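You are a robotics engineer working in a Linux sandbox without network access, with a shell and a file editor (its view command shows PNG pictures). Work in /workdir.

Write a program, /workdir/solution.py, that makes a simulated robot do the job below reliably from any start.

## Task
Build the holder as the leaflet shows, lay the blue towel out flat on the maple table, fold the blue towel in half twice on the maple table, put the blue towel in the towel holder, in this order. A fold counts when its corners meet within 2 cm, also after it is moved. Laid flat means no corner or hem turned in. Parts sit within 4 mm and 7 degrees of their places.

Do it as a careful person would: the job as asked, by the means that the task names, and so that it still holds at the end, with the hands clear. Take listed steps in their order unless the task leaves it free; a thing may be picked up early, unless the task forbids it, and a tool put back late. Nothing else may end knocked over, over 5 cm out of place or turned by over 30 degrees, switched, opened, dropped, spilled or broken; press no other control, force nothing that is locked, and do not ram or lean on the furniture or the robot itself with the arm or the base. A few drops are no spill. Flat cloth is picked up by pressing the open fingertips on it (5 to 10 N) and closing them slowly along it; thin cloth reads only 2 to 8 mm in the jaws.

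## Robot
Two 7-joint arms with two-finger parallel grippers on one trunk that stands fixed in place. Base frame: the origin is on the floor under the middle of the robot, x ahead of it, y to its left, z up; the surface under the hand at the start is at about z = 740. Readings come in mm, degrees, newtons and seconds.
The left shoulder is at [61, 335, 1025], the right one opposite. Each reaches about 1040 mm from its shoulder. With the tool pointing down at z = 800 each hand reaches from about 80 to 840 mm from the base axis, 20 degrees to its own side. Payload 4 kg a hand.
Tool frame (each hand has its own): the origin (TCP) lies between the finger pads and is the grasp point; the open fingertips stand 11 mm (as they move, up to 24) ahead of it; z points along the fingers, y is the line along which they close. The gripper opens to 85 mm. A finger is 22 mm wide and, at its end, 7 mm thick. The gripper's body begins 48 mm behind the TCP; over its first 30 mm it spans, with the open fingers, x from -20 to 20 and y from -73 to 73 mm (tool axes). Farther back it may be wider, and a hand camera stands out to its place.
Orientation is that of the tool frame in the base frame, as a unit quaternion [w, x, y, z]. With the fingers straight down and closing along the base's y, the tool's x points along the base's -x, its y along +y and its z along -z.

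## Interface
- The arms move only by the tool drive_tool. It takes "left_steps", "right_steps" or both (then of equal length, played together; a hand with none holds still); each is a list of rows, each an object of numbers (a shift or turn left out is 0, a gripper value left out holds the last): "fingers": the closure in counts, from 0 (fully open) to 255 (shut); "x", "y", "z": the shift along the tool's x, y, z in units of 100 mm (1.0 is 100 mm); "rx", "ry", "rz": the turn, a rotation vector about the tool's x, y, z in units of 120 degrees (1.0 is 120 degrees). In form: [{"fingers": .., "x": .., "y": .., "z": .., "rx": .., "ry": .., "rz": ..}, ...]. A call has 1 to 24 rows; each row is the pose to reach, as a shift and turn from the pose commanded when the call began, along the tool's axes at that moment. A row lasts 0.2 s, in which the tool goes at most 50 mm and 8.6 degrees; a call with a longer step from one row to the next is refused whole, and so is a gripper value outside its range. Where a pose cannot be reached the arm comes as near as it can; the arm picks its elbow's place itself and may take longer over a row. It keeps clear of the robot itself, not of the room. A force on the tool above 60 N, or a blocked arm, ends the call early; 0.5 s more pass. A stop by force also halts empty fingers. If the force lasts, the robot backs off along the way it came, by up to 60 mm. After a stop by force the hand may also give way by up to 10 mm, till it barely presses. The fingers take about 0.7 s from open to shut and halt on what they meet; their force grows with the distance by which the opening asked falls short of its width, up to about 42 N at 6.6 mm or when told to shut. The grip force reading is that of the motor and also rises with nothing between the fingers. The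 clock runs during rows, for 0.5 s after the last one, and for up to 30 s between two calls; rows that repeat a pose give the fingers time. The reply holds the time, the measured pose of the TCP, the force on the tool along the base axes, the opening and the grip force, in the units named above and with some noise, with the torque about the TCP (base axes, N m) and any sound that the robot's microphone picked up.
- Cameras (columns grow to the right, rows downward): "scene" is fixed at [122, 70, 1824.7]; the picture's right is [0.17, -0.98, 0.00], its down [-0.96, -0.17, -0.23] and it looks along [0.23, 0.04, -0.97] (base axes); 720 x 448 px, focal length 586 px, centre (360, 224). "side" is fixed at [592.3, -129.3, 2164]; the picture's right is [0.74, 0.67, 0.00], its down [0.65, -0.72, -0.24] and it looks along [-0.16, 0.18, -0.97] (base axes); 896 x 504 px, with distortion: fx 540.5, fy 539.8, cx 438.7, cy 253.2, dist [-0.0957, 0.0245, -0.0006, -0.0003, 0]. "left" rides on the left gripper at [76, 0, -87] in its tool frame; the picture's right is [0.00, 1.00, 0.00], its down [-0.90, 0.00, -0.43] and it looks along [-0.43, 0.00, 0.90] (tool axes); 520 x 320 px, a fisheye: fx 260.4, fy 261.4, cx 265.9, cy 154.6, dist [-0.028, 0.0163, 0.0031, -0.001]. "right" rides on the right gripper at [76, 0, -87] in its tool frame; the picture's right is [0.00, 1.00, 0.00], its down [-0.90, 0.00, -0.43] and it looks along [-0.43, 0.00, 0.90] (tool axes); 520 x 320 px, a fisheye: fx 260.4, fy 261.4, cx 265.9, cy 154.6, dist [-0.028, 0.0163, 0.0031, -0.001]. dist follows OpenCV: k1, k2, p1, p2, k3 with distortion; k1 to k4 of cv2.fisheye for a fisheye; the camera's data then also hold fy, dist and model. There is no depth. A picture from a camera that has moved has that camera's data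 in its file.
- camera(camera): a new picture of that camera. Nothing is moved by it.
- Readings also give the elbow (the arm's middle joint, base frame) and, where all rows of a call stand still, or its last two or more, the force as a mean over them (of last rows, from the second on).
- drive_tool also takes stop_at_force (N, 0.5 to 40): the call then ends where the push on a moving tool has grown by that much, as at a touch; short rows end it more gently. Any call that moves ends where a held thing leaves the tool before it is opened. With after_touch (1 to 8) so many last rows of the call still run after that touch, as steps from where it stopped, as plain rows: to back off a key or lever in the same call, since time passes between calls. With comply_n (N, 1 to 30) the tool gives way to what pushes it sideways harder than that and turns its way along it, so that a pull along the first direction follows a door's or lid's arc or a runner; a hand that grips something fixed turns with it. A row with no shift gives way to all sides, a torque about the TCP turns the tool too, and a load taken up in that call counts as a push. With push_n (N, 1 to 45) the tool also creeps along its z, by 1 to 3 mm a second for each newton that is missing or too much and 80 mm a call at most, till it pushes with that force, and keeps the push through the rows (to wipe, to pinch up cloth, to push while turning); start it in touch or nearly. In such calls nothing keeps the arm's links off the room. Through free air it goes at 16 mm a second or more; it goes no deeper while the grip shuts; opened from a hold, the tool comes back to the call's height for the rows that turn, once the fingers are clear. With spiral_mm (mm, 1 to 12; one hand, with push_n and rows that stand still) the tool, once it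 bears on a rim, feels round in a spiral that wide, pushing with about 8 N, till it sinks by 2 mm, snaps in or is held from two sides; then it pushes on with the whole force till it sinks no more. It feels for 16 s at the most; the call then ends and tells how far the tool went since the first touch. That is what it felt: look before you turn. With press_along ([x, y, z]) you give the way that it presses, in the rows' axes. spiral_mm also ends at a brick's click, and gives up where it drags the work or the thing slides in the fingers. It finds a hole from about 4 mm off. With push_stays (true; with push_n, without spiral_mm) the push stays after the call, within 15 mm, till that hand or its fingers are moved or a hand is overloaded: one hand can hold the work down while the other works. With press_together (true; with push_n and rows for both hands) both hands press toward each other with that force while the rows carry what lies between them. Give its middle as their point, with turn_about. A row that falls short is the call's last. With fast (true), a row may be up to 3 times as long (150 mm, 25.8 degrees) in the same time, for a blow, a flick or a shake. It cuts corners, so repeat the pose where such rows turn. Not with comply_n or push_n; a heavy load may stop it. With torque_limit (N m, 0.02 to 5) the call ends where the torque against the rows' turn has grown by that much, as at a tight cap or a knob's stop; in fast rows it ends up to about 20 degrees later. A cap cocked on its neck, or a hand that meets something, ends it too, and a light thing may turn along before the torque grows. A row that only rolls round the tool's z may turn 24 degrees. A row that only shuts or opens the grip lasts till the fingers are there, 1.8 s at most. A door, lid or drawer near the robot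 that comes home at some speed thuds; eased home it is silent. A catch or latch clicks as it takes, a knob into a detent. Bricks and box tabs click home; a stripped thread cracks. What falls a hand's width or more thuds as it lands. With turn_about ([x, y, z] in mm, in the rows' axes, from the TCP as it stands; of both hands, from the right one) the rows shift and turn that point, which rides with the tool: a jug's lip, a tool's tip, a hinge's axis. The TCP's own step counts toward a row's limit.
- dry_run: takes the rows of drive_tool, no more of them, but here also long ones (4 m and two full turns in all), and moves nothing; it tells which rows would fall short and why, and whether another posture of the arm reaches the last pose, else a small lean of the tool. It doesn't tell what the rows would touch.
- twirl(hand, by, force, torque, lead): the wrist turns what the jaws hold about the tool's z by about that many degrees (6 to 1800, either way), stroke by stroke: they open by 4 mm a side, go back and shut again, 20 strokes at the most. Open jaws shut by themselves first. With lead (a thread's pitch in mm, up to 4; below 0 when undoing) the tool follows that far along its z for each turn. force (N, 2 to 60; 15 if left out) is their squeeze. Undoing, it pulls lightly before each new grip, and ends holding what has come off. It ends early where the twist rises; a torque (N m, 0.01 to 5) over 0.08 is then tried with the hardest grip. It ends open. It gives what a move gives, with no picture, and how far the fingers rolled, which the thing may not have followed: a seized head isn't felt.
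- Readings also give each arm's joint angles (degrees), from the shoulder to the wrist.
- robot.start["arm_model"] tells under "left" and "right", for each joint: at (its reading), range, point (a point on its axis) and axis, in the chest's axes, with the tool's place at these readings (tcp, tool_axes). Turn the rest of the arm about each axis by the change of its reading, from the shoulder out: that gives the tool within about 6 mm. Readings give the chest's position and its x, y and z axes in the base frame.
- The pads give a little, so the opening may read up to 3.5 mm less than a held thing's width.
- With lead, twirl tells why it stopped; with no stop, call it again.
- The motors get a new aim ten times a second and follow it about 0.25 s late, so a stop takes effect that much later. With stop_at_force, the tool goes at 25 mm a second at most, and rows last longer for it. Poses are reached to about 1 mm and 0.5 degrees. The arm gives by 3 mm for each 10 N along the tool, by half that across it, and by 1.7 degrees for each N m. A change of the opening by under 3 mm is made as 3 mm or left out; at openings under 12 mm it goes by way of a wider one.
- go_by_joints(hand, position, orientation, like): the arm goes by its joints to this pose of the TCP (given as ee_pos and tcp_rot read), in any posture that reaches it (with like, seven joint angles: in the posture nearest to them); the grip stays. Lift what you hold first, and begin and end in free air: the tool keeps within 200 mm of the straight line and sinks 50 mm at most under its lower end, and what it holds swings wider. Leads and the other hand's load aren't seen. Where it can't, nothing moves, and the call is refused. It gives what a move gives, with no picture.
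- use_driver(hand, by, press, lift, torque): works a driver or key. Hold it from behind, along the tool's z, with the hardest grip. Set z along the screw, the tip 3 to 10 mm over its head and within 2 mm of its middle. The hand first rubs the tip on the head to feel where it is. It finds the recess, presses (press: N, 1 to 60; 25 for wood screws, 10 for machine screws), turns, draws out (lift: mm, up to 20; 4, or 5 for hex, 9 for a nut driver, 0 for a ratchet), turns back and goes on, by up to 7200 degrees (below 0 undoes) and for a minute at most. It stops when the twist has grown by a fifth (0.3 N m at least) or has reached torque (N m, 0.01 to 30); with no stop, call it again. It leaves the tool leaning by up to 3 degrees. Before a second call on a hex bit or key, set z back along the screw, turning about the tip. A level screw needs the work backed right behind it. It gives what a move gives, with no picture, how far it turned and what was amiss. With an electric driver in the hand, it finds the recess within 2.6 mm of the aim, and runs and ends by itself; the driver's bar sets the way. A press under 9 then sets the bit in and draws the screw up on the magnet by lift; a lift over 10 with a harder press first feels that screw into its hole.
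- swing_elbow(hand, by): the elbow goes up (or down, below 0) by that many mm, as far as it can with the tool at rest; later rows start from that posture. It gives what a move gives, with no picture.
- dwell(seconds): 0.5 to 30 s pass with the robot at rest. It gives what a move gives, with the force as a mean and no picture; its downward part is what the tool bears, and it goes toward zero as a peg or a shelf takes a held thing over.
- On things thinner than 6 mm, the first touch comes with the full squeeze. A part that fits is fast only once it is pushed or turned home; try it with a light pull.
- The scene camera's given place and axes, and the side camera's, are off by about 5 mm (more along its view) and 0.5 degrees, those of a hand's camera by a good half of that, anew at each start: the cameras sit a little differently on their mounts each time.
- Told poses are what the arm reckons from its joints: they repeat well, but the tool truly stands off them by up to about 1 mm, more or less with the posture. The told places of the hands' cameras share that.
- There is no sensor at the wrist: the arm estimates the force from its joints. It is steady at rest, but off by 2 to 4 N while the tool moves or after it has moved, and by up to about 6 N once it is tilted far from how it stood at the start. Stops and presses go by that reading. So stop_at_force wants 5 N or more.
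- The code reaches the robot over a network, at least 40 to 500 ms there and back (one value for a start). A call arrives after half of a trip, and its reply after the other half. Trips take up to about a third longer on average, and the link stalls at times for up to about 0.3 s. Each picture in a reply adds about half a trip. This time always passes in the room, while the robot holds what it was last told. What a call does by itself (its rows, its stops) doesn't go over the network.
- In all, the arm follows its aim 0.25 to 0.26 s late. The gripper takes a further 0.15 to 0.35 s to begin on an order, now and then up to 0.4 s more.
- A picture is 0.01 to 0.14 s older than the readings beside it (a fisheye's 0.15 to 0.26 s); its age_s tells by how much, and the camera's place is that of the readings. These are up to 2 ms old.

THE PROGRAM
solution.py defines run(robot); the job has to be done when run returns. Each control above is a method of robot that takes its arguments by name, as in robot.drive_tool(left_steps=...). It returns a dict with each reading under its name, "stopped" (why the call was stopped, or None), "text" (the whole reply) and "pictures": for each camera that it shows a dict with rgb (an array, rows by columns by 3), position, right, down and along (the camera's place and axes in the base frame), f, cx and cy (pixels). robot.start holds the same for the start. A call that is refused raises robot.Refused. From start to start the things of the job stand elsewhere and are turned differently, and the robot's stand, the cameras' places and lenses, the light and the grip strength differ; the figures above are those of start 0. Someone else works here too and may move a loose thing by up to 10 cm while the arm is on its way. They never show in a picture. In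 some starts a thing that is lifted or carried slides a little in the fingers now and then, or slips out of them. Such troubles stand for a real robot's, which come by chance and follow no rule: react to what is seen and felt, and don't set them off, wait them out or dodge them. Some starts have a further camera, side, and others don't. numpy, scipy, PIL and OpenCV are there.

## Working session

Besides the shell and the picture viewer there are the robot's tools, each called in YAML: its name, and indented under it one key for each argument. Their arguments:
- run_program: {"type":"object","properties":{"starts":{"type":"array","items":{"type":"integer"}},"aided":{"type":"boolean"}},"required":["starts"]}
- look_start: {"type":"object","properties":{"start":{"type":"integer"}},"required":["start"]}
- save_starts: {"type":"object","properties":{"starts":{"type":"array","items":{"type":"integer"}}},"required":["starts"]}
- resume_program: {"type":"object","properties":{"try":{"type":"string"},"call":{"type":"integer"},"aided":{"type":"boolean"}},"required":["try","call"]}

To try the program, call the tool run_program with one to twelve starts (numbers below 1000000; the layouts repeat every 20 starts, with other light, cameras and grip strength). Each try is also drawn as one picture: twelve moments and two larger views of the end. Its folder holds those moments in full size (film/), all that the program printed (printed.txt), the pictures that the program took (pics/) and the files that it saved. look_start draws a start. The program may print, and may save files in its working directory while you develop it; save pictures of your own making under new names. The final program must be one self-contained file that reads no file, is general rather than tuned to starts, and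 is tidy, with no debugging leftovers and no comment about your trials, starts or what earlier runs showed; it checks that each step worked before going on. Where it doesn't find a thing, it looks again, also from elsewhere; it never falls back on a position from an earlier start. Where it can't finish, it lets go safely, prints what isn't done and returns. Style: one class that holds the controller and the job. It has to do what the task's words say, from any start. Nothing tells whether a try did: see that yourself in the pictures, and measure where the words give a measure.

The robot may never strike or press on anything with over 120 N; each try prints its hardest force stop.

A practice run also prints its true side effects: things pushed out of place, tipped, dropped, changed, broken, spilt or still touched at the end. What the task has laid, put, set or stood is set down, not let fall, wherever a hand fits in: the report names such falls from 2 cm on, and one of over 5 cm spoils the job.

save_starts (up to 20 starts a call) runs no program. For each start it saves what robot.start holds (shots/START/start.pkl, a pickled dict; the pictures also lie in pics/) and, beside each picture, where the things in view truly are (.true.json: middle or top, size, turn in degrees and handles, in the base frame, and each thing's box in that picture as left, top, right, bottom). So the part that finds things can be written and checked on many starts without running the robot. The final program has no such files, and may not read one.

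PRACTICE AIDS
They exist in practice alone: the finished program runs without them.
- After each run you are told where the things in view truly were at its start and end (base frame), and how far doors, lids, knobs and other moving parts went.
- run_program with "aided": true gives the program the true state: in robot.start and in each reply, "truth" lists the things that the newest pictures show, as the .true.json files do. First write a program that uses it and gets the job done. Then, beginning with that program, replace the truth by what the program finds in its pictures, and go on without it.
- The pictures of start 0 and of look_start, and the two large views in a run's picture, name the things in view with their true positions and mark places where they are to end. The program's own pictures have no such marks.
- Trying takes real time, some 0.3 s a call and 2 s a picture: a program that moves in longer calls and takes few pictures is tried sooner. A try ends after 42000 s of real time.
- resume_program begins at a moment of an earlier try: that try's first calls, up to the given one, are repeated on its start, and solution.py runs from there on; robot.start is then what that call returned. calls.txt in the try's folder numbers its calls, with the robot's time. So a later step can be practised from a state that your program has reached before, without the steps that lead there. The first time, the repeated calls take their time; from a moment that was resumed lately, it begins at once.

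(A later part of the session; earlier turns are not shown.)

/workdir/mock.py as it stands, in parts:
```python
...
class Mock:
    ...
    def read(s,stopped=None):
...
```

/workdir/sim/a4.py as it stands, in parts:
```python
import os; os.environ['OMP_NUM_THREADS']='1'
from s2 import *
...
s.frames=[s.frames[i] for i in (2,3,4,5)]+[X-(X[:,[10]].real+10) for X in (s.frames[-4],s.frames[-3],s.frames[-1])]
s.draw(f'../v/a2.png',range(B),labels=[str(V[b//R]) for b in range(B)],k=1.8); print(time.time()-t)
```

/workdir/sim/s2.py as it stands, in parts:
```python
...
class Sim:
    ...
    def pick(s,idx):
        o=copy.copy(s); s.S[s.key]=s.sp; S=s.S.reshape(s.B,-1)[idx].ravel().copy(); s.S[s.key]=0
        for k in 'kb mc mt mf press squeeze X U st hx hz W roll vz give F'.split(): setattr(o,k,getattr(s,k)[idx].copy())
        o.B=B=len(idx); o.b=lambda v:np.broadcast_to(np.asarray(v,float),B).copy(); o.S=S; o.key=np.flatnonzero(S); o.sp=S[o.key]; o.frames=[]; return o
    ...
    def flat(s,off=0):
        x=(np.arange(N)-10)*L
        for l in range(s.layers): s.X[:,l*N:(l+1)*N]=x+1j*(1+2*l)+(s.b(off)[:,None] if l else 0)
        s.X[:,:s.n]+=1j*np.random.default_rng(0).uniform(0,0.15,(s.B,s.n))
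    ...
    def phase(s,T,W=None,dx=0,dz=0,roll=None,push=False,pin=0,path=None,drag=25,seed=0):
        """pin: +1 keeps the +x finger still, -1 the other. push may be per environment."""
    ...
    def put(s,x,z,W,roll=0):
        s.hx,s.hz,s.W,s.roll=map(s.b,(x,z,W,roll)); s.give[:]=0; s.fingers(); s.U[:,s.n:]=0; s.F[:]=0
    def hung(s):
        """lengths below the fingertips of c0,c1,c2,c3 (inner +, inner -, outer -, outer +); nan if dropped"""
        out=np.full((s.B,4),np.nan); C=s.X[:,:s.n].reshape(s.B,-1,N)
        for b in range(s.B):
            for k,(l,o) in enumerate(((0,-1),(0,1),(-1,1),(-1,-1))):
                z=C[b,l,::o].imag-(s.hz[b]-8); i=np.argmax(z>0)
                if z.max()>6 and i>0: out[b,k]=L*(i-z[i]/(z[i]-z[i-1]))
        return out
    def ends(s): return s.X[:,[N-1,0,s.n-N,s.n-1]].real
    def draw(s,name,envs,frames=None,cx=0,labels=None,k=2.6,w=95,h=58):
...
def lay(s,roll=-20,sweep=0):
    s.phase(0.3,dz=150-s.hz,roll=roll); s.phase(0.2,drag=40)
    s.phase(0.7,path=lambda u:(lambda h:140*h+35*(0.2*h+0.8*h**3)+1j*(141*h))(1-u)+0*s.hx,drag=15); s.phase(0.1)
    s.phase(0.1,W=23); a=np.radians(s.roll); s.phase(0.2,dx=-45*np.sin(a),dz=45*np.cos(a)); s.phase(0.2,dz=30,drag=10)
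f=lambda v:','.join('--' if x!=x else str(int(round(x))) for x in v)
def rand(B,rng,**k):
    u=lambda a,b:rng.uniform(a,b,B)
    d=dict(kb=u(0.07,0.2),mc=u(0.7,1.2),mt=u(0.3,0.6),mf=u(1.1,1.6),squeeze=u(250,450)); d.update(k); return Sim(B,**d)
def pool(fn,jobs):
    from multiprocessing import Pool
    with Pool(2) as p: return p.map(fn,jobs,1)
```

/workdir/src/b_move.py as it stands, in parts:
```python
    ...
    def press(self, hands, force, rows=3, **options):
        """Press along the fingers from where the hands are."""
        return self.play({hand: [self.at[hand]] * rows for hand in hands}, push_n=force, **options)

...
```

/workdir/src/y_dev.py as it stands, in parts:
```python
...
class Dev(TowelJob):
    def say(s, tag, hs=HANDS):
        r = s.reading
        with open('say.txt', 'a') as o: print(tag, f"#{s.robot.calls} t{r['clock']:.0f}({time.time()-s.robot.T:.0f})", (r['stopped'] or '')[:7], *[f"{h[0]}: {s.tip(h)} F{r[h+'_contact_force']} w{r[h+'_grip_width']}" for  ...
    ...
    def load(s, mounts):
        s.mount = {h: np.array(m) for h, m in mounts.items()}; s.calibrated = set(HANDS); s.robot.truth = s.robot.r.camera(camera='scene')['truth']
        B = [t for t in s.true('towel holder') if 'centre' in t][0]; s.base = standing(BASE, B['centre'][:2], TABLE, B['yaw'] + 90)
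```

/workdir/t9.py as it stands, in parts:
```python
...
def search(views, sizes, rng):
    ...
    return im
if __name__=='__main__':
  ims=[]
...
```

View /workdir/v/a2.png

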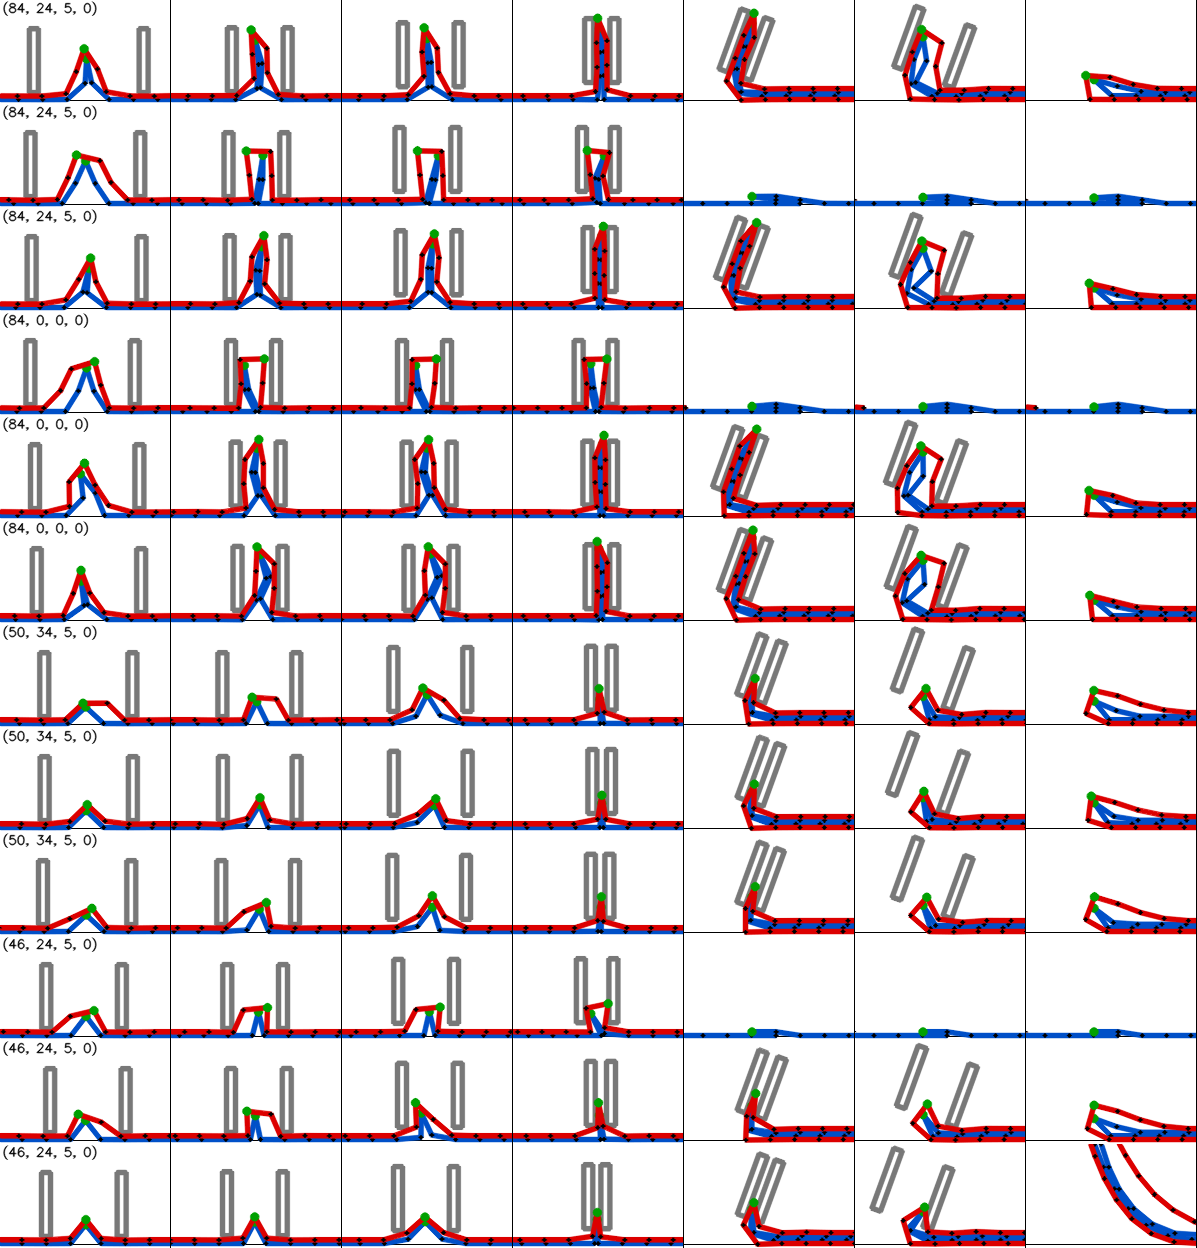

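```bash
cd /workdir/sim; cat > p0.py <<'E'
import os; os.environ['OMP_NUM_THREADS']='1'
from s2 import *
import pickle
rng=np.random.default_rng(2); B=120
s=rand(B,rng,kb=rng.uniform(0.05,0.2,B)); s.flat(rng.uniform(-3,3,B)); s.phase(0.03)
W=np.where(np.arange(B)%3,84,57)
s.put(rng.uniform(-2,2,B),3.5,W); s.phase(0.08,push=True); s.phase(0.45,W=np.where(W>60,20,14),push=True,seed=rng.uniform(4,14,B))
s.phase(0.08,dz=6); s.phase(0.25,W=-3); s.phase(0.25,dz=60); lay(s); s.put(0,200,50); s.phase(0.3,drag=10); E=s.ends(); M=np.ptp(E,axis=1); top=s.X[:,:s.n].imag.max(1)+1; wd=E.max(1)-s.X[:,:s.n].real.min(1)
ok=np.flatnonzero((M<22)&(top<30)); print(len(ok)); 
for b in ok[:40]: print(W[b],round(s.kb[b],2),f(E[b,1:]-E[b,0]),round(top[b]),round(wd[b]),end=' | ')
s.X[:,:s.n]-=s.X[:,:s.n].real.min(1)[:,None]-1; o=s.pick(ok); pickle.dump(o,open('packets.pkl','wb'))
ims=[]
o.frames=[o.X[i*8:(i+1)*8] for i in range(7)]; o.draw('../v/a2.png',range(8),cx=30,k=2,h=32)
E
python p0.py
```

```text
64
84 0.17 -2,-15,-3 15 138 | 84 0.16 -3,-15,-4 15 138 | 84 0.06 15,1,5 20 142 | 84 0.13 -2,-13,-4 15 138 | 84 0.07 -3,-15,3 15 139 | 84 0.15 -3,-15,-2 15 137 | 84 0.11 -3,-15,-2 16 137 | 84 0.15 -3,-15,-2 15 136 | 84 0.1 -2,-16,-3 15 138 | 84 0.18 -1,-13,-5 15 139 | 84 0.17 -3,-14,-3 15 137 | 84 0.12 -2,-13,-5 15 139 | 84 0.07 -3,-14,2 21 137 | 84 0.07 -3,-13,2 15 136 | 84 0.15 -2,-14,-3 15 137 | 57 0.18 -3,-17,0 19 138 | 84 0.15 -3,-14,-3 15 137 | 84 0.11 -3,-13,-3 15 137 | 84 0.14 -2,-13,-5 14 139 | 57 0.12 -4,-13,3 17 138 | 84 0.15 -1,-11,-5 13 140 | 84 0.13 -2,-13,-5 15 140 | 84 0.08 5,-16,2 15 142 | 57 0.07 -4,-18,1 23 137 | 84 0.06 -3,-13,2 15 137 | 84 0.18 -2,-13,-4 15 139 | 84 0.18 -3,-17,-3 15 138 | 84 0.14 -2,-13,-4 15 138 | 84 0.11 -3,-14,-3 15 137 | 84 0.08 -3,-13,-2 17 136 | 84 0.14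 -2,-15,-5 15 139 | 84 0.05 -3,-14,2 25 123 | 84 0.17 -2,-15,-4 15 139 | 84 0.12 -2,-15,-4 15 137 | 84 0.12 -2,-13,-5 15 139 | 84 0.13 -3,-14,-5 15 139 | 84 0.19 -2,-13,-5 15 140 | 84 0.14 -3,-15,-2 15 136 | 57 0.13 -3,-19,-9 16 143 | 84 0.19 -2,-15,-4 15 138 | 
```

View /workdir/v/a2.png

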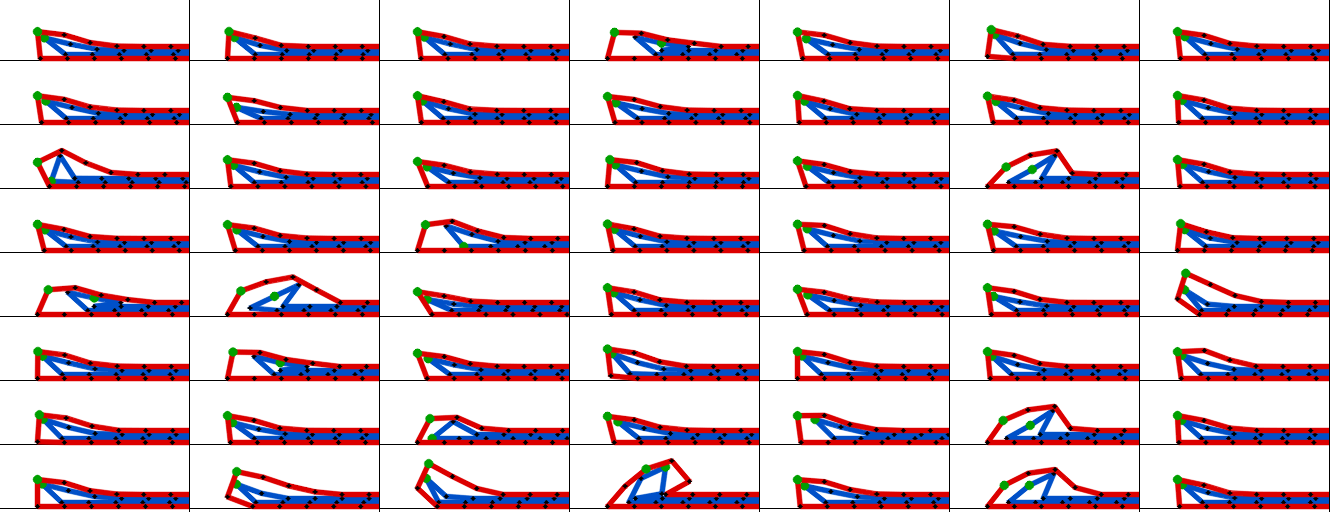

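```bash
cd /workdir/sim; cat > rg.py <<'E'
import os; os.environ['OMP_NUM_THREADS']='1'
from s2 import *
import pickle,time
P0=pickle.load(open('packets.pkl','rb'))
names='r0 W0 d pin press W1 dz dx dr pin2 dz2 rise'.split()
lo=np.array([-10,24,8,-1.5,40,0,0,-12,-35,-1,-4,-0.5]); hi=np.array([42,84,70,1.5,200,0.8,14,12,35,1,12,1.0])
def regrip(P,seed,idx=None):
    rng=np.random.default_rng(seed); B=len(P); r0,W0,d,pin,press,W1,dz,dx,dr,pin2,dz2,rise=P.T
    s=P0.pick(rng.integers(P0.B,size=B) if idx is None else idx); s.press=press.copy(); a=np.radians(r0); s.E0=s.ends()
    x=d+rng.uniform(-2,2,B)-W0/2*np.cos(a); z=np.maximum(14-W0/2*np.sin(a),2+(W0/2+7)*np.abs(np.sin(a)))
    s.put(x,z+10,W0,r0); s.phase(0.12,dz=-10); s.phase(0.25,push=True)
    s.phase(0.45,W=W0*W1,push=rise<0.5,dz=(rise-0.5)*24,pin=pin); s.phase(0.14,dz=dz,dx=dx,roll=r0+dr); s.phase(0.3,W=-3,pin=pin2,dz=dz2); s.w=s.W.copy()
    s.phase(0.25,dz=55,roll=0); return s
def score(s):
    H=s.hung(); b=H[:,[0,3]].mean(1)-H[:,[1,2]].mean(1)
    tot=np.abs(H[:,0]+H[:,1]-H[:,2]-H[:,3])/2
    # ends after laying: top side gains about 3 (inner) and 10 (outer) on the bottom side
    E=H+[0,-3,-7,3]; return np.nan_to_num(np.ptp(E,axis=1),nan=99),s.w
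def job(a): return np.c_[score(regrip(*a))]
def many(P,seed=0,n=250):
    return np.vstack(pool(job,[(P[i:i+n],seed*1000+i) for i in range(0,len(P),n)]))
if __name__=='__main__':
    t=time.time(); rng=np.random.default_rng(0)
    real=np.array([[2,48,d,1,100,0,0,0,0,1,4,0] for d in (22,26,30) for _ in range(40)]); R=many(real,n=60)
    for i in range(3): r=R[i*40:i*40+40]; print(f(np.sort(r[:,0])),'\n',np.sort(r[:,1]).round(0).astype(int))
    P=rng.uniform(lo,hi,(5000,len(lo))); R=many(P); pickle.dump((P,R),open('rs0.pkl','wb')); g=R[:,0]<19; print(g.mean(),time.time()-t)
    for j,n in enumerate(names):
        k=((P[:,j]-lo[j])/(hi[j]-lo[j])*8).astype(int); print(n,lo[j],hi[j],[round(100*g[k==i].mean()) for i in range(8)])
E
python rg.py
```

```text
9,9,9,9,9,10,10,10,10,10,10,11,11,12,12,12,12,12,12,12,12,15,15,16,23,24,99,99,99,99,99,99,99,99,99,99,99,99,99,99 
 [ 0  0  1  1  1  3  3  4  5  5  5  5  5  6  6  6  6  6  6  6  6  6  6  6
  6  6  7  7  7  7  7  7  7  7  7  7  8  8 11 12]
10,10,11,11,11,12,12,12,12,12,12,13,13,13,13,16,16,18,18,19,19,19,19,20,20,20,20,20,20,20,20,20,20,20,21,99,99,99,99,99 
 [ 0  1  1  4  4  4  5  5  6  6  6  6  6  6  6  6  6  6  6  7  7  8 11 11
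 11 11 11 11 12 12 12 12 12 12 12 12 13 13 13 13]
15,17,19,19,19,19,19,19,19,19,20,20,20,20,20,20,20,20,20,20,20,20,20,20,20,21,21,21,21,21,21,21,22,22,39,39,99,99,99,99 
 [ 0  1  1  3  4  5  7  8 11 11 11 12 12 12 12 12 12 12 12 12 12 12 12 12
 12 12 12 12 13 13 13 13 13 13 13 13 13 13 13 13]
0.1212 221.82061195373535
r0 -10.0 42.0 [3, 7, 17, 20, 19, 14, 10, 7]
W0 24.0 84.0 [11, 11, 12, 11, 14, 14, 13, 9]
d 8.0 70.0 [7, 17, 18, 15, 12, 13, 10, 5]
pin -1.5 1.5 [7, 7, 9, 11, 13, 14, 20, 17]
press 40.0 200.0 [10, 13, 13, 13, 12, 12, 12, 14]
W1 0.0 0.8 [20, 16, 14, 13, 12, 10, 7, 5]
dz 0.0 14.0 [15, 14, 14, 13, 12, 10, 11, 9]
dx -12.0 12.0 [7, 7, 11, 12, 14, 15, 16, 16]
dr -35.0 35.0 [9, 11, 10, 13, 13, 13, 14, 13]
pin2 -1.0 1.0 [11, 11, 14, 11, 13, 12, 13, 12]
dz2 -4.0 12.0 [13, 13, 12, 12, 12, 11, 10, 13]
rise -0.5 1.0 [15, 14, 15, 15, 17, 11, 7, 4]
```

```bash
cd /workdir/sim; cat > ga.py <<'E'
import os,sys; os.environ['OMP_NUM_THREADS']='1'
import numpy as np,pickle,time,importlib
def evolve(name,ev,names,lo,hi,P=None,g=None,gens=14,n=750,sig=0.05):
    rng=np.random.default_rng(5); hist=[]
    for k in range(gens):
        t=time.time()
        if P is None: P=rng.uniform(lo,hi,(2*n,len(lo)))
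        else:
            par=P[g]; U=(P-lo)/(hi-lo); D=((U[g][:,None]-U)**2).sum(2); nb=np.argsort(D,1)[:,:12]; w=g[nb].mean(1)**2
            P=np.clip(par[rng.choice(len(par),n,p=w/w.sum())]+rng.normal(0,sig,(n,len(lo)))*(hi-lo),lo,hi)
        g=np.concatenate([ev(P[i:i+250],1000*k+i) for i in range(0,len(P),250)]); hist.append((P,g)); pickle.dump(hist,open(name+'.pkl','wb'))
        print(k,f'{g.mean():.2f} {time.time()-t:.0f}s',*[f'{a} {m:.1f}±{d:.1f}' for a,m,d in zip(names,P[g].mean(0),P[g].std(0))],flush=True)
E
cat > g1.py <<'E'
from ga import *
from rg import *
def ev(P,seed): M,w=score(regrip(P,seed)); return (M<17)&(w>3.5)&(w<8.6)
P,R=pickle.load(open('rs0.pkl','rb')); evolve('g1',ev,names,lo,hi,P,(R[:,0]<17)&(R[:,1]>3.5)&(R[:,1]<8.6))
E
cat > pn.py <<'E'
from ga import *
from s2 import *
names='W0 x press r0 pin W1 dz dr W2 dz2 dr2 pin2 dz3'.split()
lo=np.array([40,-7,40,0,-1,0,0,-25,0,-6,-25,-1,-4]); hi=np.array([85,7,200,6,1,0.8,14,25,1,12,25,1,10])
def pinch2(P,seed,off=4):
    rng=np.random.default_rng(seed); B=len(P); W0,x,press,r0,pin,W1,dz,dr,W2,dz2,dr2,pin2,dz3=P.T
    s=rand(B,rng,kb=rng.uniform(0.06,0.2,B),press=press); s.flat(rng.uniform(-off,off,B)); s.phase(0.03)
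    s.put(x+rng.uniform(-2,2,B),3.5+W0/2*np.radians(r0),W0,r0); s.phase(0.1,push=True); s.phase(0.45,W=W0*W1,push=True,seed=rng.uniform(4,14,B),pin=pin)
    s.phase(0.1,dz=dz,roll=r0+dr); s.phase(0.16,W=W0*W1*W2,dz=dz2,roll=r0+dr+dr2,pin=pin2); s.phase(0.2,W=-3,dz=dz3); s.w=s.W.copy(); s.phase(0.25,dz=55,roll=0); return s
def score(s): return np.nan_to_num(np.ptp(s.hung()+[0,-3,-7,3],axis=1),nan=99),s.w
def ev(P,seed): M,w=score(pinch2(P,seed)); return (M<17)&(w>3.5)&(w<8.6)
if __name__=='__main__': evolve('g2',ev,names,lo,hi)
E
nohup python g1.py > g1.log 2>&1 &
nohup python pn.py > g2.log 2>&1 &
cd ..; cat nd.py; cat mock.py | head -80
```

```text
import sys,glob,numpy as np
run=int(sys.argv[1]); only=sys.argv[2:]
f=lambda v:','.join(str(int(round(x))) for x in v)
for d in sorted(glob.glob(f'runs/{run:03d}_start*')):
    if only and d[-3:] not in only: continue
    try: N=[eval(l) for l in open(d+'/note.txt')]
    except FileNotFoundError: print(d[-3:],'no notes'); continue
    o=[d[-3:]+' '+open(d+'/V.txt').read().replace("'",'').replace(' ','')]
    for tag,calls,c,w,top,ex in N:
        if tag in('closed','hung','low') or tag[1:] in ('low','over'): continue
        if c is None: o.append(tag+'?'); continue
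        c=np.array(c); M=max(np.linalg.norm(a-b) for a in c for b in c); d0=c-c[0]
        ex=f' {ex[0]}|{f(ex[1])}' if ex else ''
        if tag=='at1': o.append(f'\n  at1#{calls} D{np.linalg.norm(c[0]-c[2])-np.linalg.norm(c[1]-c[3]):.0f}{ex.split("|")[0]}')
        elif tag=='at2': o.append(f'at2 {f((c[3]-c[0])[:2])}/{f((c[2]-c[1])[:2])}{ex}')
        elif tag[1:]=='closed': o.append(f'w{w[0]}/{w[1]}')
        elif tag[1:]=='hung': o.append(f'h[{f(d0[1:,2])}]')
        elif M<70: o.append(f'\n   {tag}#{calls} M{M:.0f} c1:{f(d0[1,:2])} c2:{f(d0[2,:2])} c3:{f(d0[3,:2])} t{top-740:.0f}{ex}')
        else: o.append(f'{tag}#{calls}{ex.split("|")[0]}')
    print(*o)
"""Kinematic stand-in for smoke tests: python mock.py layout [layout...]"""
import sys,os,pickle,json,glob,numpy as np,cv2,importlib.util,io,contextlib,traceback
from scipy.spatial.transform import Rotation as Ro
sp=importlib.util.spec_from_file_location('sol','/workdir/solution.py'); S=importlib.util.module_from_spec(sp); sp.loader.exec_module(S)
class Mock:
    class Refused(Exception): pass
    def __init__(s,n):
        st=pickle.load(open(f'/workdir/shots/{n}/start.pkl','rb')); T={}
        for f in glob.glob(f'/workdir/shots/{n}/**/*.true.json',recursive=True):
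            j=json.load(open(f))
            for t in (j if isinstance(j,list) else j['things']):
                if 'centre' in t: T[(t['name'],tuple(t['centre']))]=t
        s.T=list(T.values()); s.P={}
        for i,t in enumerate(s.T):
            sz={'towel holder':S.BASE,'side slat':S.SIDE,'cross slat':S.CROSS,'slat board':(290,140,12)}.get(t['name'])
            if sz: s.P[i]=S.standing(sz,t['centre'][:2],752 if sz[1]==10 else 740,t['yaw']+90)
            if t['name']=='towel holder': s.base=s.P[i]
        s.towel=S.standing((392,275,2),(390,[t for t in s.T if t['name']=='blue towel'][0]['centre'][1]),740,88)
        s.H={h:dict(p=np.array(st[h+'_ee_pos']),R=np.diag([-1.,1,-1]),w=85.,yaw=0.,held=None) for h in S.HANDS}
        for h in S.HANDS: s.H[h]['R']=S.frame(-180); s.H[h]['yaw']=-180.
        s.t=0; s.calls=0; s.pics=0; s.start=s.read(); s.start['truth']=s.truth()
    def truth(s):
        for i,p in s.P.items(): s.T[i]=dict(s.T[i],centre=p.middle.round().tolist(),yaw=p.yaw-90,tilt=0)
        return [dict(t,own_corners=[[0,0,0]]*4,top_z=750) for t in s.T]
    def read(s,stopped=None):
        r={'stopped':stopped,'text':'','clock':s.t,'chest position':[0,0,1025]}
        for h,H in s.H.items():
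            sh=np.array([61,335 if h=='left' else -335,1025]); w=H['p']-309*H['R'][:,2]; q=S.bearing(w-sh)-180-H['yaw']
            far=np.linalg.norm(w-sh); lean=np.degrees(np.arccos((w-sh)[2]/far)-np.arccos(np.clip((421**2+far**2-314**2)/(842*far),-1,1)))
            if s.calls>3 and lean<3: print('   MOCK lean',h,round(lean),H['p'].round(),s.calls)
            if s.calls>3 and (abs(q)>178 or not 262<np.linalg.norm(w-sh)<712): print('   MOCK reach',h,round(q),round(np.linalg.norm(w-sh)),H['p'].round())
            r.update({h+'_ee_pos':H['p'].tolist(),h+'_tcp_rot':np.roll(Ro.from_matrix(H['R']).as_quat(),1).tolist(),h+'_grip_width':H['w'],h+'_contact_force':[0,0,0],h+'_elbow':sh.tolist(),h+'_joint angles':[0,20,0,0,0,70]+[q if h=='left' else -q]})
        return r
    def dwell(s,seconds): s.t+=seconds; return s.read()
    def drive_tool(s,stop_at_force=None,push_n=None,**k):
        stopped=None; s.calls+=1
        for h,H in s.H.items():
            rows=k.get(h+'_steps')
            if not rows: continue
            assert 1<=len(rows)<=24; p0,R0=H['p'].copy(),H['R'].copy()
            for r in rows:
                p=p0+R0@np.array([r['x'],r['y'],r['z']])*100; R=R0@Ro.from_rotvec(np.array([r['rx'],r['ry'],r['rz']])*120,degrees=True).as_matrix()
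                if np.linalg.norm(p-H['p'])>50.01*(3 if k.get('fast') else 1) or S.angle_between(R,H['R'])>8.61*(3 if k.get('fast') else 1): raise s.Refused(f'step {np.linalg.norm(p-H["p"])} {S.angle_between(R,H["R"])}')
                H['p'],H['R']=p,R; H['yaw']=S.wrap(Ro.from_matrix(R*[-1,1,-1]).as_euler('ZXY',degrees=True)[0],H['yaw']); tip=p+24*R[:,2]
                if 'fingers' in r:
                    H['w']=85*(1-r['fingers']/255)
                    if H['w']>11: H['held']=None
                    elif H['held'] is None:
                        for P in s.P.values():
                            if P.size[1]==10 and np.linalg.norm((P.middle-tip)[:2])<8 and tip[2]<815: H['held']=(P,tip[2]-P.middle[2]); H['rel']=R.T@P.axes
                    H['w']=10. if H['held'] else max(H['w'],2.5 if s.towel.size[0]>300 else 5)
                if H['held']:
                    P,dz=H['held']; P.middle=tip-[0,0,dz]; P.axes=R@H['rel']; P.yaw=S.bearing(P.axes[:,0]); d=(P.middle-s.base.middle)@s.base.axes
                    if stop_at_force:
                        floor=(747 if np.hypot(d[0],abs(d[1])-98)<2 else 753 if abs(abs(d[1])-98)<2 else 759) if P.size==S.SIDE else (759 if np.hypot(d[0]-110,d[1])<2 else 783 if abs(d[0]-110)<2 else 807)
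                        e=floor-(P.middle[2]-P.size[2]/2)
                        if e>0: H['p'][2]+=e; P.middle[2]+=e; stopped='force'; break
            if h=='right' and abs(H["w"]-23)<0.2 and H['p'][2]<805 and 'fingers' in rows[0] and s.H['left']['p'][2]<805 and abs(s.H["left"]["w"]-23)<0.2:
                m=(s.H['left']['p']+H['p'])[:2]/2; L=s.towel.size[0]
                s.towel=S.standing((275,195,2),m+[0,75],740,0) if L>300 else S.standing((195,137,2),m+[45,0],740,90) if not S.inside(s.base,m) else S.standing((195,137,2),S.local(s.base,-18),760,s.base.yaw)
            if push_n: H['p'][2]+=20*S.inside(s.base,H['p'][:2])+742-(H['p']+24*H['R'][:,2])[2]
        s.t+=0.2*max(len(k.get(h+'_steps',[])) for h in S.HANDS)+0.7
        return s.read(stopped)
    def camera(s,camera):
        s.pics+=1
        if camera not in s.H: return {'pictures':{camera:{}},'truth':s.truth()}
        H=s.H[camera]; R=H['R']; A=R@np.array([[0,1,0],[-0.9015,0,-0.4328],[-0.4328,0,0.9015]]).T; o=H['p']+R@[76,0,-87]
        x,y=np.meshgrid((np.arange(520)-260)/260,(np.arange(320)-160)/260); a=np.hypot(x,y)+1e-9; D=np.dstack([x/a*np.sin(a),y/a*np.sin(a),np.cos(a)])@A.T
        at=lambda z:o+D*((z-o[2])/np.minimum(D[...,2],-1e-3))[...,None]
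        im=np.zeros((320,520,3))+[215,180,120]; G=at(742); m=S.inside(s.towel,G[...,:2]); im[m]=[60,110,170]
        im[m&(((G[...,:2]-s.towel.middle[:2])@S.heading(s.towel.yaw+90)+120)%39.5<13)]=[215,210,195]
        for P in sorted(s.P.values(),key=lambda P:(P.size[1]==10,-np.linalg.norm(P.middle-o))):
            im[S.hits(P,o,o+D)]=[225,220,205] if P.size[1]==140 else [80,50,32]; G=at(P.middle[2]+P.size[2]/2)[...,:2]
            if P.size[1]!=140: im[S.inside(P,G)]=[150,105,75]
            if P.size==S.SIDE: im[S.inside(S.standing((12,10,1),S.local(P,110),0,P.yaw),G)]=[40,25,15]
            if P.size==S.BASE:
                for sg in (1,-1): im[S.inside(S.standing(S.GROOVE,S.local(P,0,sg*98),0,P.yaw),G)]=[40,22,15]
        if s.towel.middle[2]>755: im[S.inside(s.towel,at(765)[...,:2])]=[60,110,170]
        return {'truth':s.truth(),'pictures':{camera:dict(rgb=im.astype(np.uint8),position=o,right=A[:,0],down=A[:,1],along=A[:,2],f=260,fy=260,cx=260,cy=160,dist=[0,0,0,0])}}
os.makedirs('/tmp/mock',exist_ok=True); os.chdir('/tmp/mock')
```

```bash
cd /workdir; head -70 runs/078_start290/say.txt | cut -c1-200; ls runs/078_start290 | head -30; cat sim/g1.log sim/g2.log
```

```text
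  see1 1.24 260.0 [363.1 510.4 808.7] 9 up[ 0.5  0.2 10. ] #26 t52(69) 
  see1 1.16 260.0 [368.5 469.1 801.2] -169 up[ 2.6 -0.8 -9.6] #26 t52(70) 
  see1 1.00 236.0 [368.8 420.4 780.8] 10 up[-0.9  2.3  9.7] #26 t52(70) 
  see3 0.98 260.0 [361.2 510.8 781.9] 9 up[ 0.1 -0.3 10. ] #33 t63(89) 
  see3 0.86 236.0 [373.6 432.3 784.6] 9 up[ 0.1 -0.4 10. ] #33 t63(90) 
  see3 0.71 260.0 [367.2 470.5 781.8] 9 up[-0. -0. 10.] #33 t63(91) 
base [ 401.2 -216.4] 0.93 #40 t83(137)  l: [443.9 -81.3 866.6] F[0.2, 0.3, -1.0] w10.1
rim 12.5 #55 t117(219) stopped r: [ 407.8 -299.4  783.5] F[-1.7, 0.4, 0.6] w10.1
swept 12.4 #58 t125(243)  r: [ 402.8 -316.8  771.1] F[-2.0, 0.5, 5.0] w10.1
  see1 1.16 260.0 [367.1 469.9 775.6] 9 up[ 0.2  0.1 10. ] #64 t134(262) 
  see1 1.00 236.0 [373.9 423.2 783.2] 8 up[0.4 2.5 9.7] #64 t134(263) 
  see3 0.96 260.0 [367.3 472.8 781.8] 9 up[ 0.1 -0.3 10. ] #71 t144(284) 
  see3 0.86 236.0 [373.3 432.3 785.2] 9 up[ 0. -0. 10.] #71 t144(285) 
base [ 403.2 -215.9] 1.23 #78 t163(331)  l: [439.7 -83.1 864. ] F[0.2, 1.1, -1.4] w10.1
rim 11.5 #80 t168(345) stopped l: [ 409.2 -135.7  782.5] F[-1.2, 0.7, 2.1] w10.1
swept 12.0 #83 t176(367)  l: [ 401.7 -118.4  770.5] F[-1.8, -2.9, 1.2] w10.1
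  see1 1.02 236.0 [372.8 431.4 779.4] -171 up[ 0.4  0.3 10. ] #88 t184(388) 
  see3 1.08 236.0 [373.2 435.  785.2] 9 up[ 0.1 -0.3 10. ] #95 t195(410) 
base [ 402.8 -216.8] 1.10 #102 t213(452)  l: [445.  -79.5 873.9] F[-1.1, 0.2, -0.8] w10.1
rim 46.0 #104 t218(466) stopped l: [ 495.7 -221.8  837. ] F[-0.2, -0.2, 2.1] w10.1
swept 24.0 #107 t226(489) stopped l: [ 513.2 -221.5  813. ] F[-1.1, -0.8, 2.5] w10.1
hop 0 47.8 #109 t230(499)  l: [ 513.1 -214.4  789.2] F[-1.5, 0.8, 3.9] w10.1
BUILT #111 t233(506) 
SEE p29 stray 38 sides [163. 236. 109. 226.] mid [384. 159.] | open 0.27 top 811 L 96 171 S 103 196 D 272 68 [[458,46,1],[402,133,1],[352,297,1],[470,141,1]] #116 t241(524) 
BEGIN O #116 t241(524) 
270.0 [358. 300.] 0.40 a-56 i-146 [466. 140.] 1.00 a114 i-156 #116 t241(525) 
gap 138 #133 t291(807) stopped l: [ 327.9  146.2 1146.8] F[4.0, -0.2, 0.8] w2.3 r: [ 469.8  147.2 1146.9] F[-2.4, 1.9, -0.8] w2.7
SEE p31 stray 25 sides [256. 388. 250. 376.] mid [402. 147.] | open 0.91 top 764 L 391 338 S 237 244 D 466 403 [[527,-50,1],[297,7,1],[278,344,9],[522,341,1]] #147 t324(934) 
BEGIN O #147 t324(934) 
dragged #152 t336(961)  l: [332.2 261.6 741. ] F[1.5, 0.3, 5.7] w0.0 r: [332.4  32.3 741.3] F[1.2, 0.8, 5.7] w0.0
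SEE p33 stray 28 sides [248. 388. 198. 385.] mid [356. 141.] | open 0.8 top 769 L 393 334 S 226 200 D 446 393 [[467,-52,1],[250,12,1],[265,346,7],[465,341,1]] #159 t344(983) 
BEGIN O #159 t344(983) 
390.0 [464. 336.] 0.99 a-90 i180 [462. -50.] 1.00 a84 i174 #159 t344(983) 
gap 285 #168 t365(1088) stopped l: [ 399.9  289.8 1023.1] F[0.6, -2.8, -2.2] w3.1 r: [ 399.8    1.1 1023.2] F[0.1, 3.8, 0.5] w2.7
SEE p35 stray 6 sides [271. 386. 273. 395.] mid [399. 156.] | open 0.99 top 750 L 387 392 S 269 265 D 475 470 [[532,-42,1],[263,-33,1],[277,359,8],[542,345,1]] #184 t397(1234) 
BEGIN 1 #184 t397(1234) 
askew 12 #184 t397(1234) 
SEE p37 stray 4 sides [278. 195. 282. 196.] mid [400.  77.] | open 0.53 top 750 L 3 7 S 275 276 D 274 277 [[537,174,1],[262,169,4],[263,174,9],[539,175,3]] #206 t459(1414) 
BEGIN 2 #206 t459(1414) 
centre [401.9 -20.5] [401.  174.8] outline [401.7 -20.5] [398.  174.8] #206 t459(1414) 
V.txt
calls.txt
film
film.png
log.txt
mount.txt
note.txt
p001_right_findbase.pkl
p002_right_findbase.pkl
p003_right_calibrate.pkl
p004_right_calibrate.pkl
p005_right_calibrate.pkl
p006_right_calibrate.pkl
p007_left_findbase.pkl
p008_left_calibrate.pkl
p009_left_calibrate.pkl
p010_left_calibrate.pkl
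p011_left_calibrate.pkl
p012_left_findslat.pkl
p013_left_inspect.pkl
p014_left_inspect.pkl
p015_left_inspect.pkl
p016_left_approach.pkl
p017_right_findbase.pkl
p018_left_findslat.pkl
p019_left_inspect.pkl
p020_left_inspect.pkl
p021_left_inspect.pkl
p022_left_approach.pkl
p023_left_findslat.pkl
```

```bash
cd /workdir; for d in runs/078_start* runs/080_start*; do echo "$d $(grep -h FAILED $d/printed.txt | cut -c1-80) | $(grep -c . $d/calls.txt)"; done; python - <<'E'
import re,glob,numpy as np
for d in sorted(glob.glob('runs/07[0-8]_start*/say.txt')+glob.glob('runs/080_start*/say.txt')):
    L=open(d).read().split('\n'); o=[]; 
    for i,l in enumerate(L):
        m=re.match(r'(390|270)\.0 \[(.*?)\] (\S+) a\S+ i\S+ \[(.*?)\] (\S+)',l)
        if m:
            a,b=(np.array(m[k].split(),float) for k in (2,4)); nxt=next((x for x in L[i+1:i+4] if x.startswith('SEE')),''); g=re.match(r'gap (\d+)',L[i+1]); op=re.search(r'open (\S+)',nxt)
            o.append(f"{m[1][0]}:{np.linalg.norm(a-b):.0f}>{g[1] if g else L[i+1][:4] or 'END'}({op[1] if op else '-'})")
        elif l.startswith('BEGIN 1'): o.append('FLAT')
        elif l.startswith('dragged'): o.append('drag')
    if o and d[5:8] in('078','080'): print(d[5:8],d[14:17],*o)
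E
cat sim/g1.log sim/g2.log
```

```text
runs/078_start280 FAILED RuntimeError('a hand could not get to its place') | 360
runs/078_start281 FAILED RuntimeError('time') | 403
runs/078_start282 FAILED RuntimeError('time') | 474
runs/078_start283 FAILED RuntimeError('a hand could not get to its place') | 318
runs/078_start284 FAILED RuntimeError('a hand could not get to its place') | 255
runs/078_start285 FAILED RuntimeError('time') | 509
runs/078_start286 FAILED RuntimeError('a hand could not get to its place') | 248
runs/078_start287 FAILED RuntimeError('a hand could not get to its place') | 25
runs/078_start288 FAILED RuntimeError('time') | 432
runs/078_start289 FAILED RuntimeError('a hand could not get to its place') | 328
runs/078_start290 FAILED RuntimeError('a hand could not get to its place') | 209
runs/078_start291 FAILED RuntimeError('time') | 408
runs/080_start300  | 199
runs/080_start301  | 236
runs/080_start302  | 224
runs/080_start303  | 203
runs/080_start304  | 198
runs/080_start305  | 196
runs/080_start306  | 208
runs/080_start307  | 201
runs/080_start308  | 232
runs/080_start309  | 223
runs/080_start310  | 207
runs/080_start311  | 193
078 280 2:184>139(0.81) 3:391>298(0.99) FLAT 3:200>SLIP(0.26) 2:122>END(-)
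078 281 2:190>138(0.8) 3:386>298(0.99) FLAT 2:254>SLIP(0.49) 3:190>132(0.56) 2:264>178(0.86) 3:388>298(1.0) FLAT
078 282 2:187>137(0.66) 3:374>283(0.94) 2:266>178(0.97) 3:394>298(1.0) drag FLAT 2:147>SLIP(0.21)
078 283 2:187>138(0.81) 3:384>298(0.99) FLAT 2:135>END(-)
078 284 2:190>138(0.79) 3:393>298(0.99) FLAT 2:137>END(-)
078 285 2:187>139(0.94) 3:388>298(1.0) FLAT 2:268>SLIP(0.5) 2:164>127(0.4)
078 286 2:186>138(0.87) 3:388>298(0.99) FLAT 2:249>178(0.38) 2:266>END(-)
078 288 2:189>138(0.88) 3:388>298(0.93) drag 3:372>285(0.95) 3:385>286(0.96) FLAT 3:192>SLIP(0.27) 3:194>133(0.5)
078 289 2:189>137(0.75) 3:386>298(0.99) FLAT 2:266>178(0.39) 2:188>132(0.35) 2:253>178(0.4) 2:266>178(0.26) 2:262>END(-)
078 290 2:193>138(0.91) drag 3:386>285(0.99) FLAT
078 291 2:189>138(0.88) 3:388>298(1.0) FLAT 3:190>133(0.48) 2:253>178(0.94) 3:386>298(0.99) FLAT
080 300 2:186>138(0.77) 2:267>178(0.94) 3:374>298(0.98) 3:386>298(0.98) 3:380>298(0.99) FLAT
080 301 2:182>120(0.81) 3:391>298(0.99) FLAT 2:268>178(0.33) 2:247>178(-)
080 302 2:191>138(0.95) FLAT
080 303 2:190>138(0.71) 3:386>298(0.97) FLAT
080 304 2:186>139(0.93) 3:388>298(1.0) FLAT
080 305 2:189>137(0.82) 3:390>298(0.99) FLAT 3:202>SLIP(-)
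080 306 2:184>138(0.79) 3:384>298(0.99) FLAT
080 307 2:194>138(0.94) 3:382>298(0.99) FLAT
080 308 2:186>139(0.85) 3:386>298(0.99) FLAT 2:272>178(0.97) 3:383>298(-)
080 309 2:189>138(0.82) 3:386>298(0.99) FLAT
080 310 2:193>138(0.94) FLAT
080 311 2:187>137(0.75) 3:386>298(0.99) FLAT
```

```bash
cd /workdir; sleep 420; cat sim/g1.log sim/g2.log
```

```text
0 0.42 75s r0 18.5±9.0 W0 54.4±16.9 d 29.3±13.5 pin 0.6±0.7 press 116.1±41.1 W1 0.2±0.2 dz 5.2±4.1 dx 1.7±6.5 dr -6.8±19.1 pin2 -0.0±0.6 dz2 1.9±4.0 rise -0.0±0.3
1 0.53 68s r0 19.0±7.2 W0 54.9±17.6 d 26.8±13.6 pin 0.8±0.5 press 109.7±38.3 W1 0.2±0.2 dz 5.4±4.1 dx 3.3±6.8 dr -7.7±20.3 pin2 -0.2±0.5 dz2 1.8±3.5 rise 0.0±0.3
2 0.58 69s r0 18.4±6.8 W0 55.4±16.7 d 24.9±12.6 pin 0.9±0.5 press 108.6±38.8 W1 0.2±0.1 dz 4.9±3.7 dx 3.3±7.1 dr -5.7±20.6 pin2 -0.2±0.5 dz2 1.5±3.2 rise 0.1±0.3
3 0.57 71s r0 18.1±6.6 W0 54.7±15.8 d 23.3±11.9 pin 0.9±0.5 press 110.3±38.3 W1 0.2±0.2 dz 4.4±3.2 dx 2.0±7.7 dr -4.7±19.0 pin2 -0.3±0.4 dz2 1.8±3.0 rise 0.1±0.3
4 0.59 70s r0 17.6±6.6 W0 54.4±15.6 d 23.2±12.4 pin 0.9±0.5 press 110.4±36.3 W1 0.1±0.1 dz 4.0±2.9 dx 1.2±7.8 dr -3.8±17.2 pin2 -0.3±0.5 dz2 1.8±3.2 rise 0.1±0.3
5 0.59 69s r0 17.8±6.8 W0 52.8±15.2 d 21.8±10.5 pin 0.9±0.5 press 107.9±33.8 W1 0.1±0.1 dz 3.4±2.4 dx -0.1±7.6 dr -3.8±15.8 pin2 -0.2±0.5 dz2 2.0±3.4 rise 0.1±0.3
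6 0.61 68s r0 18.3±7.7 W0 53.4±14.9 d 22.6±10.2 pin 0.9±0.4 press 106.8±32.3 W1 0.1±0.1 dz 3.1±2.3 dx 0.9±7.6 dr -2.5±14.8 pin2 -0.2±0.5 dz2 1.7±3.4 rise 0.1±0.3
0 0.10 108s W0 65.1±12.8 x -1.6±3.3 press 117.0±43.1 r0 3.2±1.7 pin 0.2±0.5 W1 0.3±0.2 dz 6.4±3.8 dr -0.5±14.4 W2 0.5±0.3 dz2 2.4±5.2 dr2 1.0±14.4 pin2 0.0±0.6 dz3 2.6±4.1
1 0.25 48s W0 71.7±10.2 x -2.5±2.9 press 112.3±36.7 r0 3.1±1.8 pin 0.5±0.4 W1 0.3±0.2 dz 6.6±3.3 dr -4.2±13.4 W2 0.4±0.3 dz2 4.0±5.1 dr2 0.9±14.6 pin2 0.0±0.6 dz3 2.3±3.8
2 0.37 49s W0 76.5±8.0 x -2.1±2.6 press 112.8±37.5 r0 2.1±1.7 pin 0.6±0.3 W1 0.4±0.1 dz 6.9±3.0 dr -10.0±12.5 W2 0.2±0.2 dz2 5.4±5.2 dr2 5.4±13.8 pin2 0.1±0.6 dz3 1.4±4.3
3 0.50 51s W0 79.2±5.8 x -1.9±2.5 press 107.2±39.8 r0 1.3±1.3 pin 0.7±0.2 W1 0.4±0.1 dz 7.1±2.7 dr -15.3±9.1 W2 0.2±0.2 dz2 7.0±4.9 dr2 8.6±11.5 pin2 0.1±0.5 dz3 0.2±4.3
4 0.54 50s W0 79.8±4.8 x -1.8±2.5 press 104.3±38.5 r0 1.2±1.0 pin 0.7±0.2 W1 0.5±0.1 dz 7.0±2.7 dr -16.8±7.0 W2 0.2±0.2 dz2 8.0±4.3 dr2 9.0±10.9 pin2 0.1±0.4 dz3 -0.5±4.1
5 0.51 49s W0 79.9±4.6 x -2.0±2.5 press 106.5±37.7 r0 1.1±1.0 pin 0.7±0.2 W1 0.5±0.1 dz 7.3±2.9 dr -17.1±6.3 W2 0.1±0.1 dz2 7.9±4.3 dr2 10.5±9.7 pin2 0.1±0.4 dz3 -0.4±4.2
6 0.55 50s W0 80.6±4.3 x -1.6±2.3 press 101.7±36.8 r0 0.9±0.9 pin 0.7±0.2 W1 0.5±0.1 dz 7.0±2.9 dr -16.6±6.0 W2 0.1±0.1 dz2 8.3±4.5 dr2 10.5±8.5 pin2 0.1±0.4 dz3 -0.8±4.0
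7 0.54 49s W0 81.1±4.1 x -1.2±2.4 press 96.7±33.4 r0 0.8±0.8 pin 0.7±0.2 W1 0.5±0.1 dz 6.7±2.7 dr -16.9±6.2 W2 0.1±0.1 dz2 8.8±4.1 dr2 10.9±7.8 pin2 0.1±0.3 dz3 -1.3±3.6
8 0.55 49s W0 81.5±3.7 x -1.0±2.2 press 93.1±28.7 r0 0.6±0.7 pin 0.7±0.2 W1 0.5±0.1 dz 6.4±2.5 dr -17.1±6.3 W2 0.1±0.1 dz2 9.4±3.4 dr2 10.7±7.2 pin2 0.1±0.3 dz3 -1.8±3.2
```

```bash
cd /workdir/sim; pkill -f g1.py; pkill -f pn.py; cat > mg.py <<'E'
import sys,pickle,numpy as np,importlib
m=importlib.import_module(sys.argv[1]); H=pickle.load(open(sys.argv[2]+'.pkl','rb'))[int(sys.argv[3]):]; P=np.vstack([h[0] for h in H]); g=np.concatenate([h[1] for h in H]); lo,hi=m.lo,m.hi
U=(P-lo)/(hi-lo)
for j,n in enumerate(m.names):
    k=np.minimum((U[:,j]*10).astype(int),9); print(f'{n:6}{lo[j]:6}{hi[j]:6}',*[f'{round(100*g[k==i].mean()):3}' if (k==i).sum()>25 else '  .' for i in range(10)])
for a,b in zip(sys.argv[4::2],sys.argv[5::2]):
    i,j=m.names.index(a),m.names.index(b); ki,kj=(np.minimum((U[:,c]*16).astype(int),15) for c in (i,j)); print(a,'\\',b,*[f'{lo[j]+(c+.5)/16*(hi[j]-lo[j]):3.0f}' for c in range(16)])
    for r in range(16):
        if (ki==r).sum()>20: print(f'{lo[i]+(r+.5)/16*(hi[i]-lo[i]):6.1f}',*[f'{round(100*g[(ki==r)&(kj==c)].mean()):3}' if ((ki==r)&(kj==c)).sum()>11 else '  .' for c in range(16)])
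E
python mg.py rg g1 0 r0 d; python mg.py pn g2 1
```

```text
r0     -10.0  42.0   .  33  47  54  56  60  59  53  40  30
W0      24.0  84.0  51  55  55  60  58  53  53  56  57  52
d        8.0  70.0  53  62  56  53  49  50  53  49  57  48
pin     -1.5   1.5  29  23  38  46  51  52  57  56  56  58
press   40.0 200.0  54  53  60  58  55  57  56  55  44  37
W1       0.0   0.8  59  59  55  46  52  48  55  46   .  38
dz       0.0  14.0  56  55  60  60  57  49  50  34  40  50
dx     -12.0  12.0  53  59  59  55  56  52  49  49  56  58
dr     -35.0  35.0  52  53  55  60  58  54  55  58  53  48
pin2    -1.0   1.0  55  60  58  57  56  50  50  58  50  44
dz2     -4.0  12.0  52  55  57  58  58  50  53  57  43  46
rise    -0.5   1.0  53  52  54  56  60  61  54  31  29   .
r0 \ d  10  14  18  22  25  29  33  37  41  45  49  53  56  60  64  68
  -5.1   .   .   .   .   .   .   .   .   .   .   .   .   .   .   .   .
  -1.9   .   .   .   .   .   .   .   .   .   .   .   .   .   .   .   .
   1.4   .   .  39  50  30   .   .   .   .   .   .   .   .   .   .   .
   4.6  38  33  59  58  69  36   .   .   .   .   .   .   .   .   .   .
   7.9  48  54  75  60  56   0   .   .   .   .   .   .   .   .   .   .
  11.1  52  61  73  59  55  52  23   .   .   .  50  50   .   .   .   .
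  14.4  53  59  65  55  59  49  17   .   .  47  42  42  88   .   .   .
  17.6  59  58  62  68  57  49  41  55  50  52  52  59  76  65   .   .
  20.9  50  62  66  62  60  58  58  39  52  90  77  65  50   .   .   .
  24.1  49  61  60  61  48  61  51  67  58  66  47  47   .   .   .   .
  27.4  38  58  40  29  58  67  72  50  56  56  47   .   .   .   .   .
  30.6   .   .  50  52  51  64  68  52  62   .   .   .   .   .   .   .
  33.9   .   .   .   .   .  40  41  44  15  46   .   .   .   .   .   .
  37.1   .   .   .   .   .   .   .   .   .   .   .   .   .   .   .   .
  40.4   .   .   .   .   .   .   .   .   .   .   .   .   .   .   .   .
W0        40  85.0   7  11   8  22  28  24  35  49  50  53
x         -7   7.0  43  44  45  47  52  50  53  28  19   .
press     40 200.0  39  51  52  51  45  42  42  46  52  39
r0         0   6.0  55  50  49  52  42  33  28  15  24  23
pin       -1   1.0   .   .   .   .  22  26  42  48  51  51
W1         0   0.8  23  28  21  28  47  54  56  44  29  33
dz         0  14.0  27  37  47  54  49  47  44  45  49  46
dr       -25  25.0  53  51  50  43  39  36  28  24  19  22
W2         0   1.0  53  52  45  40  38  31  29  27  19  20
dz2       -6  12.0  25  28  43  45  46  34  42  42  52  54
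dr2      -25  25.0  19  28  36  36  43  52  54  49  53  48
pin2      -1   1.0  36  42  43  49  50  53  52  46  36  36
dz3       -4  10.0  55  51  45  31  33  35  42  44  40  44
```

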